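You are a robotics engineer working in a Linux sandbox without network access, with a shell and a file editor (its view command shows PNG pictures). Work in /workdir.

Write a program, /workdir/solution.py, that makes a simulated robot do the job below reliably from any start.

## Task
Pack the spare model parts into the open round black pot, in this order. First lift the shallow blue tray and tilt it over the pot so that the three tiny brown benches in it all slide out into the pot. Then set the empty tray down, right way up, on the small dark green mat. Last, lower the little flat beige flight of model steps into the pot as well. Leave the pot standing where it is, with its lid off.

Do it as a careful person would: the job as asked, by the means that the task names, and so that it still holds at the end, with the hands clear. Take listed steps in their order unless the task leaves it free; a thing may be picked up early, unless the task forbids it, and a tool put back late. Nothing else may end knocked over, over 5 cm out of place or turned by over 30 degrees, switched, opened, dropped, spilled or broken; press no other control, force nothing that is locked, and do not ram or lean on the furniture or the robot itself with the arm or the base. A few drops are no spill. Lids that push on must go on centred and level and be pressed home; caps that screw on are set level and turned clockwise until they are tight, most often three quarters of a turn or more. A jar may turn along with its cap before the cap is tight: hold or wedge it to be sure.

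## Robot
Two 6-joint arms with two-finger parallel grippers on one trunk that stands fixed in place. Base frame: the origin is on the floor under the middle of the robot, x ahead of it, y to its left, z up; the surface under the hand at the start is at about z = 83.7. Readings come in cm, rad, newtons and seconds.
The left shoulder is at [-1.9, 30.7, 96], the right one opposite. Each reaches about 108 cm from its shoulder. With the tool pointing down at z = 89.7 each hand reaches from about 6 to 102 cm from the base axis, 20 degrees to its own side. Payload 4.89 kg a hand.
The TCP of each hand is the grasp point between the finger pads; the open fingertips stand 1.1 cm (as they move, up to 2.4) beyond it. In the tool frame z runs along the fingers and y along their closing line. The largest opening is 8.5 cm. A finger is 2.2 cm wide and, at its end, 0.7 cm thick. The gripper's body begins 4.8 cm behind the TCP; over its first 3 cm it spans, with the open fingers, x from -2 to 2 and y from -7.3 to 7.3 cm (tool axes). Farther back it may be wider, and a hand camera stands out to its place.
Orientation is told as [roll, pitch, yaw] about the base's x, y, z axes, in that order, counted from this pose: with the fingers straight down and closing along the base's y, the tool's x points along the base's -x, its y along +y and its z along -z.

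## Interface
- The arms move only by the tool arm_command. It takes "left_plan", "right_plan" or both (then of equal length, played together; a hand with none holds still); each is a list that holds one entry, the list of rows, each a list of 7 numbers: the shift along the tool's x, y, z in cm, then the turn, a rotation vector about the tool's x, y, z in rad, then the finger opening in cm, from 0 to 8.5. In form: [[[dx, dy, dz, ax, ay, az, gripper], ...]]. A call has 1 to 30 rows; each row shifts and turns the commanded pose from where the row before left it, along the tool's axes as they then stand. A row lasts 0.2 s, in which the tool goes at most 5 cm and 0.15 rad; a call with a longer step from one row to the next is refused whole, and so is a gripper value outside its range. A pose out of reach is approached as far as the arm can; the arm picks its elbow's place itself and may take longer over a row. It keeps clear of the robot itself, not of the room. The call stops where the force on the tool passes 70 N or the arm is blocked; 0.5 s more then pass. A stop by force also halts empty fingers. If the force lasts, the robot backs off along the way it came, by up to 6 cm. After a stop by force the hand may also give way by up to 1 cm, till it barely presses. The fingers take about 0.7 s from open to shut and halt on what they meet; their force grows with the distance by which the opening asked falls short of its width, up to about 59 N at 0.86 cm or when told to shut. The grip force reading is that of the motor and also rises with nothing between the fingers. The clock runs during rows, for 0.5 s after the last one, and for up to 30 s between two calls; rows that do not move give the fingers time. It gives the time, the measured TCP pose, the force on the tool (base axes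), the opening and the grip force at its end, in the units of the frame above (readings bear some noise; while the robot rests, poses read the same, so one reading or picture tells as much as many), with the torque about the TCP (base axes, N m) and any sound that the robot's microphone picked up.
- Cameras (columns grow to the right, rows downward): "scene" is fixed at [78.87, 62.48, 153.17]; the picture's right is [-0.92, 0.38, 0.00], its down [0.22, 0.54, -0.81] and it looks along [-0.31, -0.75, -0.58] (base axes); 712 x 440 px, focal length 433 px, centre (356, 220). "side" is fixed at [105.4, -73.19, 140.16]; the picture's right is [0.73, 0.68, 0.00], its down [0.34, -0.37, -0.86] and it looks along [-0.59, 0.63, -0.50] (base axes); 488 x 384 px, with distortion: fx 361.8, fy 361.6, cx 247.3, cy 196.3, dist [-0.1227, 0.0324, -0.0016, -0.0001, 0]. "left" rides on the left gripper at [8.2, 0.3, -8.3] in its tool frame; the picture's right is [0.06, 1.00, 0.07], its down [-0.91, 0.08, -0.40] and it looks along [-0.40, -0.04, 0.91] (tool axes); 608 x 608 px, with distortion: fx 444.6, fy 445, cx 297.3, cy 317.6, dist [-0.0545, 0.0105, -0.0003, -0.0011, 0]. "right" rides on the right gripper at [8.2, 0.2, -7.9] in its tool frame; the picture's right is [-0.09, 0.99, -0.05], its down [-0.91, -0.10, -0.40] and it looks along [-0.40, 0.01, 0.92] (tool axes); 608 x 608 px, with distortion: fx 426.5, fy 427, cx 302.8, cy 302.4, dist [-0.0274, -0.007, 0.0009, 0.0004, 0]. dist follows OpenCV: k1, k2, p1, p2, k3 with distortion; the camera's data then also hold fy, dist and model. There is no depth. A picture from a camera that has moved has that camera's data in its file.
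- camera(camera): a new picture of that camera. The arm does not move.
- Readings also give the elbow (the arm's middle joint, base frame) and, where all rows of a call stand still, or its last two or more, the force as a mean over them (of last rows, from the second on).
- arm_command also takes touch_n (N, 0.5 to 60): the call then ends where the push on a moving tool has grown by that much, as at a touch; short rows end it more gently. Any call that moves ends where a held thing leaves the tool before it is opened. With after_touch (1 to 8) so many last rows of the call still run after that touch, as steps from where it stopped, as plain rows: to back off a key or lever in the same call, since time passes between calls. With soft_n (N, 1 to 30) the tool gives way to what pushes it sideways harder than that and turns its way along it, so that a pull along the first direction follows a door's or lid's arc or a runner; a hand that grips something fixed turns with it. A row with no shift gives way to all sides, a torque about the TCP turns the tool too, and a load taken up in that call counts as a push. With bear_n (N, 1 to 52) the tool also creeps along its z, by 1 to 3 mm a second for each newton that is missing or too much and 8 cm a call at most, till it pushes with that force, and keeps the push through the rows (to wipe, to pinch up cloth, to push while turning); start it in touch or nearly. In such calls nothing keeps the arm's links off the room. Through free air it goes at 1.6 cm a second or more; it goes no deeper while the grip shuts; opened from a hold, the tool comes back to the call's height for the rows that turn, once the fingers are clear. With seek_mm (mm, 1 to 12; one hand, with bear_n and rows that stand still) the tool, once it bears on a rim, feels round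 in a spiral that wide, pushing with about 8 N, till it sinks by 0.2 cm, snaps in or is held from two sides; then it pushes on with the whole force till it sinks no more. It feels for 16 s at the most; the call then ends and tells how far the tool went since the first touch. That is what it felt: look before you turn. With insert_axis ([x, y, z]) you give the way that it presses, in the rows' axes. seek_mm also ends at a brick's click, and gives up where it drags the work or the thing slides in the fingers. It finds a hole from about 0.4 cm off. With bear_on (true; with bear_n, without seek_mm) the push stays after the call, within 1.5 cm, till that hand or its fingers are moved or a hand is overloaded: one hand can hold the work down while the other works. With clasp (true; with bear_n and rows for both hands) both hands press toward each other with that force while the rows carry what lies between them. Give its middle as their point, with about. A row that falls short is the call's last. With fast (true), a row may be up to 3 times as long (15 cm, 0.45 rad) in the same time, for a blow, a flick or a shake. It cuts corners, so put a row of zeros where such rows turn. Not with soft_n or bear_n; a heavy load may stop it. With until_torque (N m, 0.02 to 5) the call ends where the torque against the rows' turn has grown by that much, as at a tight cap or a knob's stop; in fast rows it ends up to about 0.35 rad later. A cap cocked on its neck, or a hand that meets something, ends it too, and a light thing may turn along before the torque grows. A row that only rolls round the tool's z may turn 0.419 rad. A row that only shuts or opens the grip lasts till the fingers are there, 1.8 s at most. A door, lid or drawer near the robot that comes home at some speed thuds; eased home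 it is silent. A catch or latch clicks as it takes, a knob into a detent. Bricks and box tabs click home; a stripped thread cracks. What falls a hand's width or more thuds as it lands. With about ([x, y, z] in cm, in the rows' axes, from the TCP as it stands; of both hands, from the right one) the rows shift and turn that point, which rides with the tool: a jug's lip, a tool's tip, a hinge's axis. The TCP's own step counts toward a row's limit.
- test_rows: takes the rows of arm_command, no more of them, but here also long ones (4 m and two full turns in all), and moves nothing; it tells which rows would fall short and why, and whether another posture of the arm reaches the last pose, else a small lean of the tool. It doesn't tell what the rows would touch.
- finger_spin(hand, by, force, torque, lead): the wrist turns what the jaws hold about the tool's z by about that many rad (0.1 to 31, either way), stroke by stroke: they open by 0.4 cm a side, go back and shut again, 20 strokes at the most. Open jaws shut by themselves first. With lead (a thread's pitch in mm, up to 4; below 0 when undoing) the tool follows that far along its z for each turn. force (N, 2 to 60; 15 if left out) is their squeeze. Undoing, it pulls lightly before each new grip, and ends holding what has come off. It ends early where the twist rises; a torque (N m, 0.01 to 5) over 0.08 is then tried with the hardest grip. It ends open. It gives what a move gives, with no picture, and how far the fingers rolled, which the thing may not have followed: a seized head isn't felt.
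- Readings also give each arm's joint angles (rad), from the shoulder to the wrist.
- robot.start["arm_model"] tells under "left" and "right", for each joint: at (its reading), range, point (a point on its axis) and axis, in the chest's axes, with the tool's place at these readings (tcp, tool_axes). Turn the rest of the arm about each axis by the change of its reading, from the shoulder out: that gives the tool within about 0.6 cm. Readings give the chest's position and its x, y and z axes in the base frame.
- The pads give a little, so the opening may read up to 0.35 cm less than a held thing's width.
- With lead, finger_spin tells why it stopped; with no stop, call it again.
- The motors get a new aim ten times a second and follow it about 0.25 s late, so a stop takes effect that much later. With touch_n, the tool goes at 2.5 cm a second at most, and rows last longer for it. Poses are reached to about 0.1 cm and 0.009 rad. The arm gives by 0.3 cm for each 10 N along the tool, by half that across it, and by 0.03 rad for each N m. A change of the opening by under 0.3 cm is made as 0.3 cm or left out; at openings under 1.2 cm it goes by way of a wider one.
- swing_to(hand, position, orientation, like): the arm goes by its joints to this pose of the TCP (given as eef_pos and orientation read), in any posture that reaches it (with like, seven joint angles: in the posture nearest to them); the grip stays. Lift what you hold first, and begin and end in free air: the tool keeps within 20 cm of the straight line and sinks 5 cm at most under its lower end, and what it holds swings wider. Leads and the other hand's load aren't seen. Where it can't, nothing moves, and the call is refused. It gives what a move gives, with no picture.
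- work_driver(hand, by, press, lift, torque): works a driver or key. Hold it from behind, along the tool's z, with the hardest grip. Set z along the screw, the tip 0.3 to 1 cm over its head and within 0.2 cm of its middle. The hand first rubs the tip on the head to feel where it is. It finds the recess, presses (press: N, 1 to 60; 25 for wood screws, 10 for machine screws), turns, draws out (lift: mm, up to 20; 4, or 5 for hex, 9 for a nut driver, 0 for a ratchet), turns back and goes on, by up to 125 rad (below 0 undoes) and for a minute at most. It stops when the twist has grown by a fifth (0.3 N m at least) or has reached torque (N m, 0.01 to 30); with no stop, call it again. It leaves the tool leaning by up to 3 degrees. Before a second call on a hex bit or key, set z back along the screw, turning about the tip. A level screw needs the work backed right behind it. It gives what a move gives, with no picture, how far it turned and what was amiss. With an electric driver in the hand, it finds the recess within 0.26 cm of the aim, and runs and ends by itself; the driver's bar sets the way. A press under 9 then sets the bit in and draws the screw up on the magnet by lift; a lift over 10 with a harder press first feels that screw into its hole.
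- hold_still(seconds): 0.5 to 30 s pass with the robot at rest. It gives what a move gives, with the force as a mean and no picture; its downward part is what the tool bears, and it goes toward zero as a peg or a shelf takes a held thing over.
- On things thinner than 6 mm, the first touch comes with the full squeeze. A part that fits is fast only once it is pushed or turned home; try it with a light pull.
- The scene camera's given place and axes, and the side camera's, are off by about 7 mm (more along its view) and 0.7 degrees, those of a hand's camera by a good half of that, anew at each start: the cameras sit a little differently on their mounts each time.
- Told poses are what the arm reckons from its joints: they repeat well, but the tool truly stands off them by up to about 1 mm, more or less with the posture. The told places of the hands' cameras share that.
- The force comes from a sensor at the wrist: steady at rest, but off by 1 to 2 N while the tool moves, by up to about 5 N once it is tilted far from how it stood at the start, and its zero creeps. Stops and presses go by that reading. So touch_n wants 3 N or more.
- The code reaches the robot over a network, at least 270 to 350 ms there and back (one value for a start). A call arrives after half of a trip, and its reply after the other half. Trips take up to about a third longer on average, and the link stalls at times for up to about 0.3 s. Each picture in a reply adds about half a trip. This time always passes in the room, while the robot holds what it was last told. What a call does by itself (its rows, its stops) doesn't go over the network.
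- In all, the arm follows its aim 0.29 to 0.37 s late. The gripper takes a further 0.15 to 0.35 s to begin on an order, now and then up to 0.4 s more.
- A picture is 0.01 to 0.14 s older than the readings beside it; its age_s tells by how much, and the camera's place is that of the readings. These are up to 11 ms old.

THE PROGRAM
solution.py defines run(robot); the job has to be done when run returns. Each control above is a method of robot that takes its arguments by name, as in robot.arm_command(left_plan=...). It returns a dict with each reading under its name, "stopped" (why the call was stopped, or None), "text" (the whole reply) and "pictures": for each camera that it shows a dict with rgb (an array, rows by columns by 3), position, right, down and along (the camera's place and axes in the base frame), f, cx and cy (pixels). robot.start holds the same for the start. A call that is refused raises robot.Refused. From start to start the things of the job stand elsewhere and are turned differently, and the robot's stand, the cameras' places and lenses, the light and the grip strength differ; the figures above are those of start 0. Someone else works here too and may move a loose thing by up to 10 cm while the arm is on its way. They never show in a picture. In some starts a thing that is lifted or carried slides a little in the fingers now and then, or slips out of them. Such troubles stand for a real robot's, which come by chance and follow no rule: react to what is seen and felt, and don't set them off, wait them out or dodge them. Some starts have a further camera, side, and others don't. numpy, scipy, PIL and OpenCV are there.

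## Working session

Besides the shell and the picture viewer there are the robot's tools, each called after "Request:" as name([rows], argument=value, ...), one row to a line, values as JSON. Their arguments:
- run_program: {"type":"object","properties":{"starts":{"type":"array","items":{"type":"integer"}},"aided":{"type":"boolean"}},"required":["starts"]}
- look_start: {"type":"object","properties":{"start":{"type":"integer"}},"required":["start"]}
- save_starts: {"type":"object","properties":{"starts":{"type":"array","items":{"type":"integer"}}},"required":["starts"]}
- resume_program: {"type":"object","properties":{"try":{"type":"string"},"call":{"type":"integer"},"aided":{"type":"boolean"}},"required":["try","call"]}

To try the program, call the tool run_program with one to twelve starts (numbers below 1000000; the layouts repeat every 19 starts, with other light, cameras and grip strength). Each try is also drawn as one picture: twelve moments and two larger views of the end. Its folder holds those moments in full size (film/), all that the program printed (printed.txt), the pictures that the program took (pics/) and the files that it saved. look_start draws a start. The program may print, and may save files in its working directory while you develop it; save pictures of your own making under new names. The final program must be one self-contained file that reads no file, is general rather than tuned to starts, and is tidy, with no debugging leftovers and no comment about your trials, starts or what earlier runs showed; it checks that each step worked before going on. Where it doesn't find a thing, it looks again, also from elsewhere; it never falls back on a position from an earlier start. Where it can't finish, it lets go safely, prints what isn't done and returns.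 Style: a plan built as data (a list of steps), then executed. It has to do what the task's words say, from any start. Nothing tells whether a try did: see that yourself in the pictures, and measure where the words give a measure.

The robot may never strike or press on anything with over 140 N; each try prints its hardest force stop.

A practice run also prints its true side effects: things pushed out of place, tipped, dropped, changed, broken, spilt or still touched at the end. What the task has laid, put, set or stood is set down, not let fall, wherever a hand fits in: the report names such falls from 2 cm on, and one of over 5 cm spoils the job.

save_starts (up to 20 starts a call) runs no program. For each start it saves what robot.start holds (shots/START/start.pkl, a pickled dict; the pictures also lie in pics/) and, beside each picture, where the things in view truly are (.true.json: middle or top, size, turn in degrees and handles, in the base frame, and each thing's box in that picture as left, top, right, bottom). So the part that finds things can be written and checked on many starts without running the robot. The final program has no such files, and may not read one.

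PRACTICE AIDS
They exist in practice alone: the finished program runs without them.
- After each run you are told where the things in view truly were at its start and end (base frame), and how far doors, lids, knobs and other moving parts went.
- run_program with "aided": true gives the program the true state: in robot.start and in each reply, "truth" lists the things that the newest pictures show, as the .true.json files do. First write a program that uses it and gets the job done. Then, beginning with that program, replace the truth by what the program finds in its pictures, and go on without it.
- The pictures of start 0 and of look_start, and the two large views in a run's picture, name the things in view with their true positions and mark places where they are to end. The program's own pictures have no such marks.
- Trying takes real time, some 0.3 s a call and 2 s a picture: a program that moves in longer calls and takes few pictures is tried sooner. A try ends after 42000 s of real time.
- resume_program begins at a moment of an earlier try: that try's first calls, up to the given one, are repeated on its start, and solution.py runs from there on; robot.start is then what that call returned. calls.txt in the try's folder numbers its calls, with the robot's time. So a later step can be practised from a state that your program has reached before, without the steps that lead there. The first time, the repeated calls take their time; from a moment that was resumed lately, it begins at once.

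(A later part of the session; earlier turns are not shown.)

View /workdir/dev/m.png

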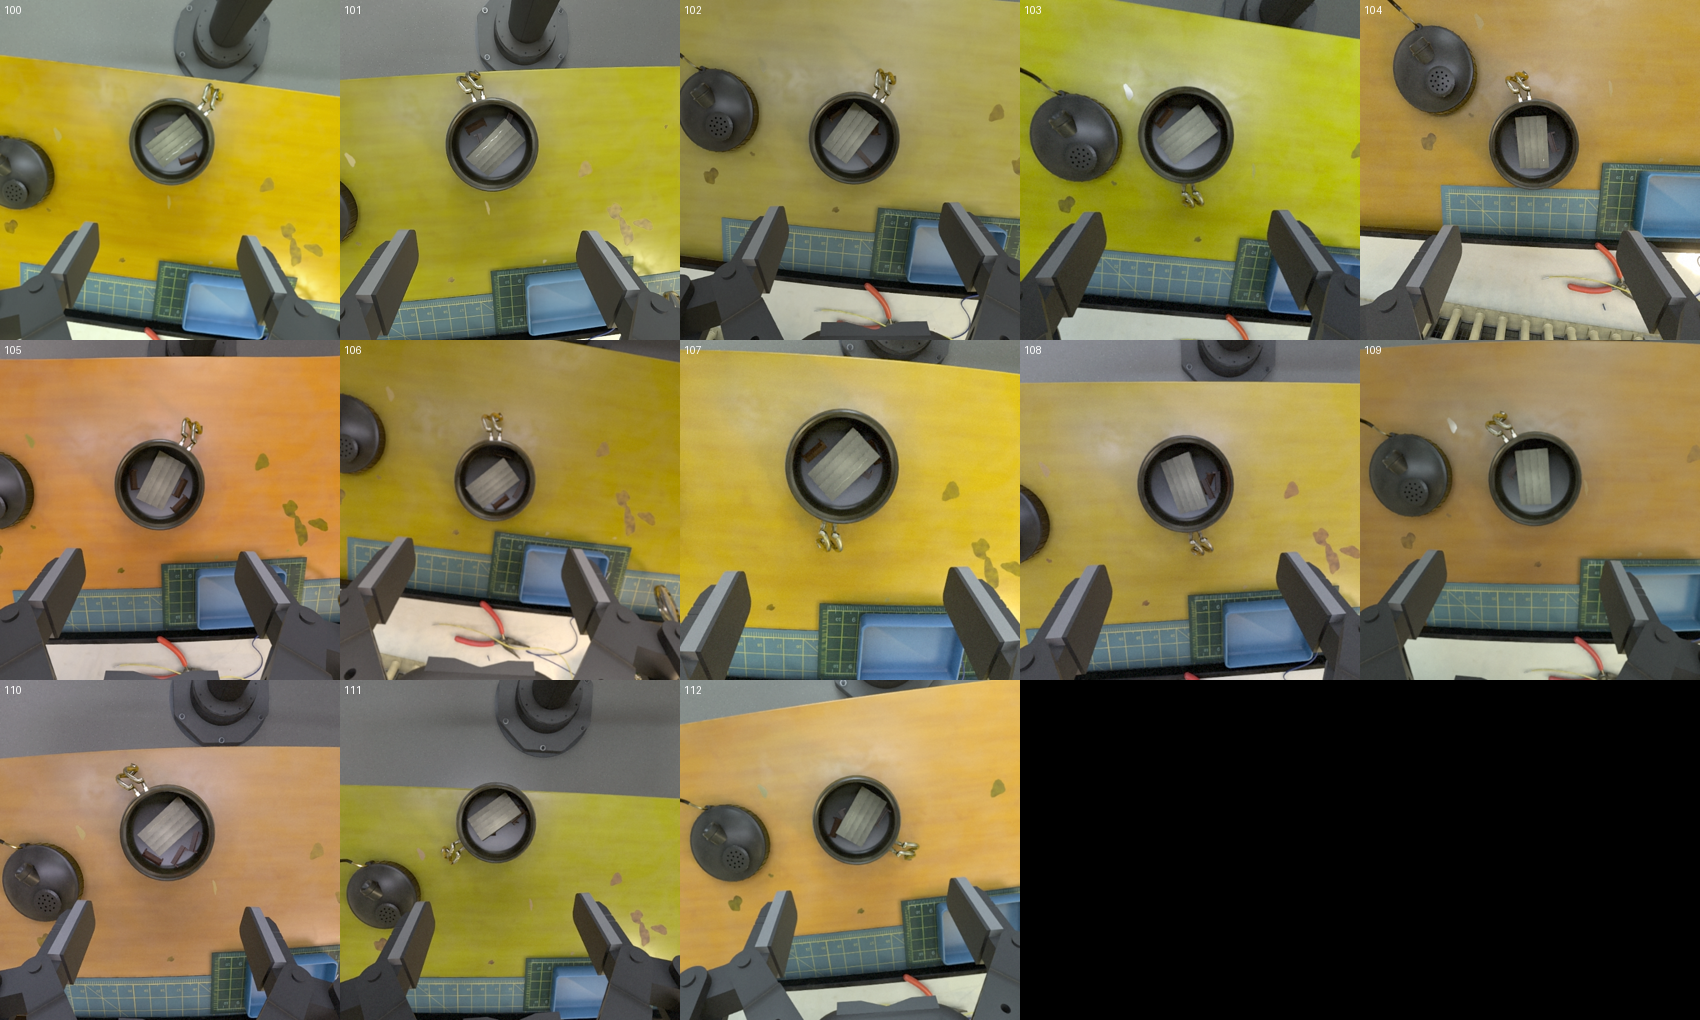

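View /workdir/runs/046_start106/film.png

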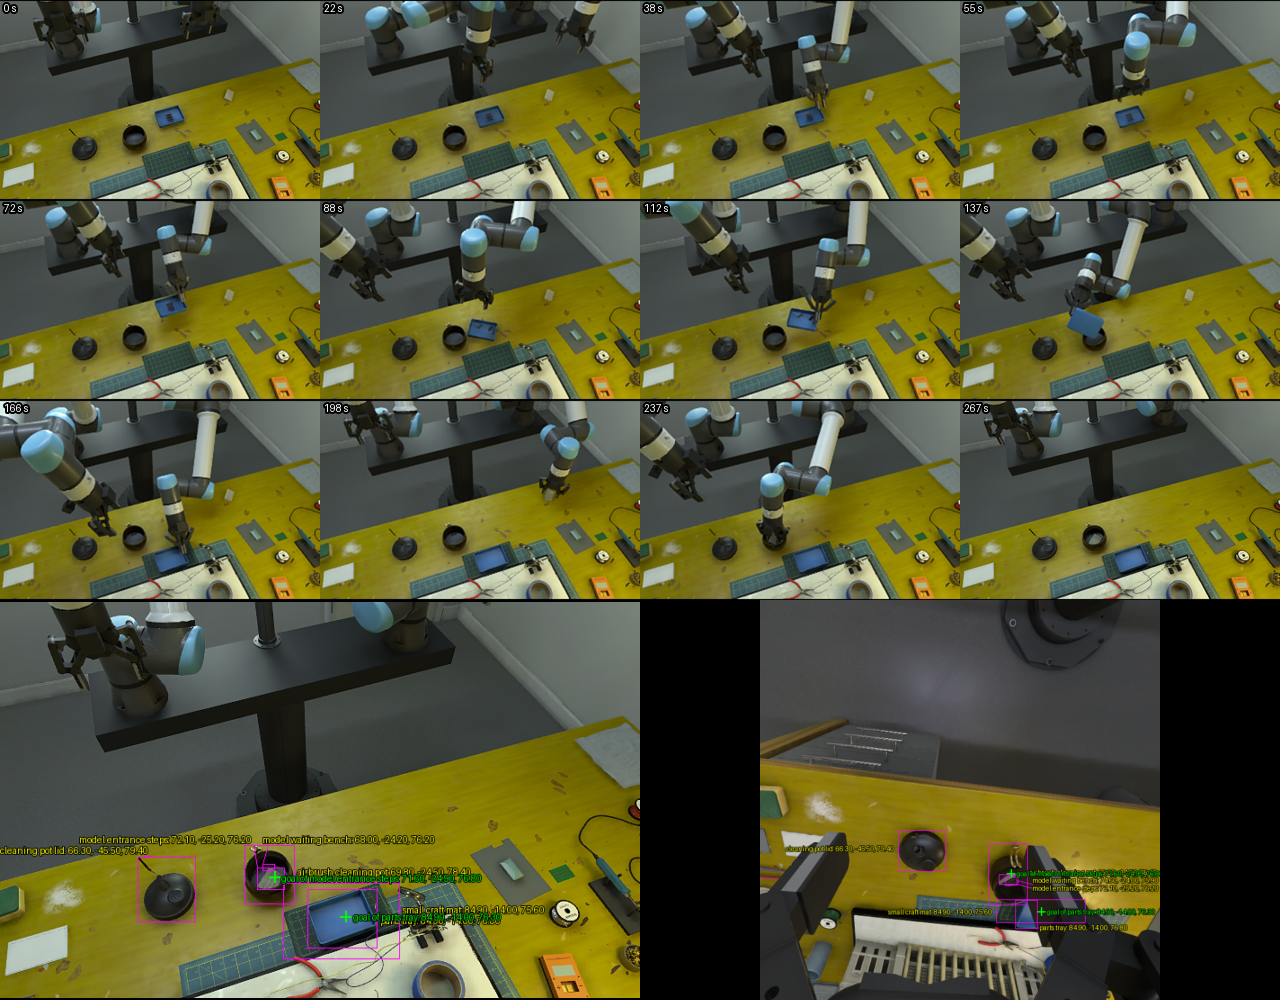

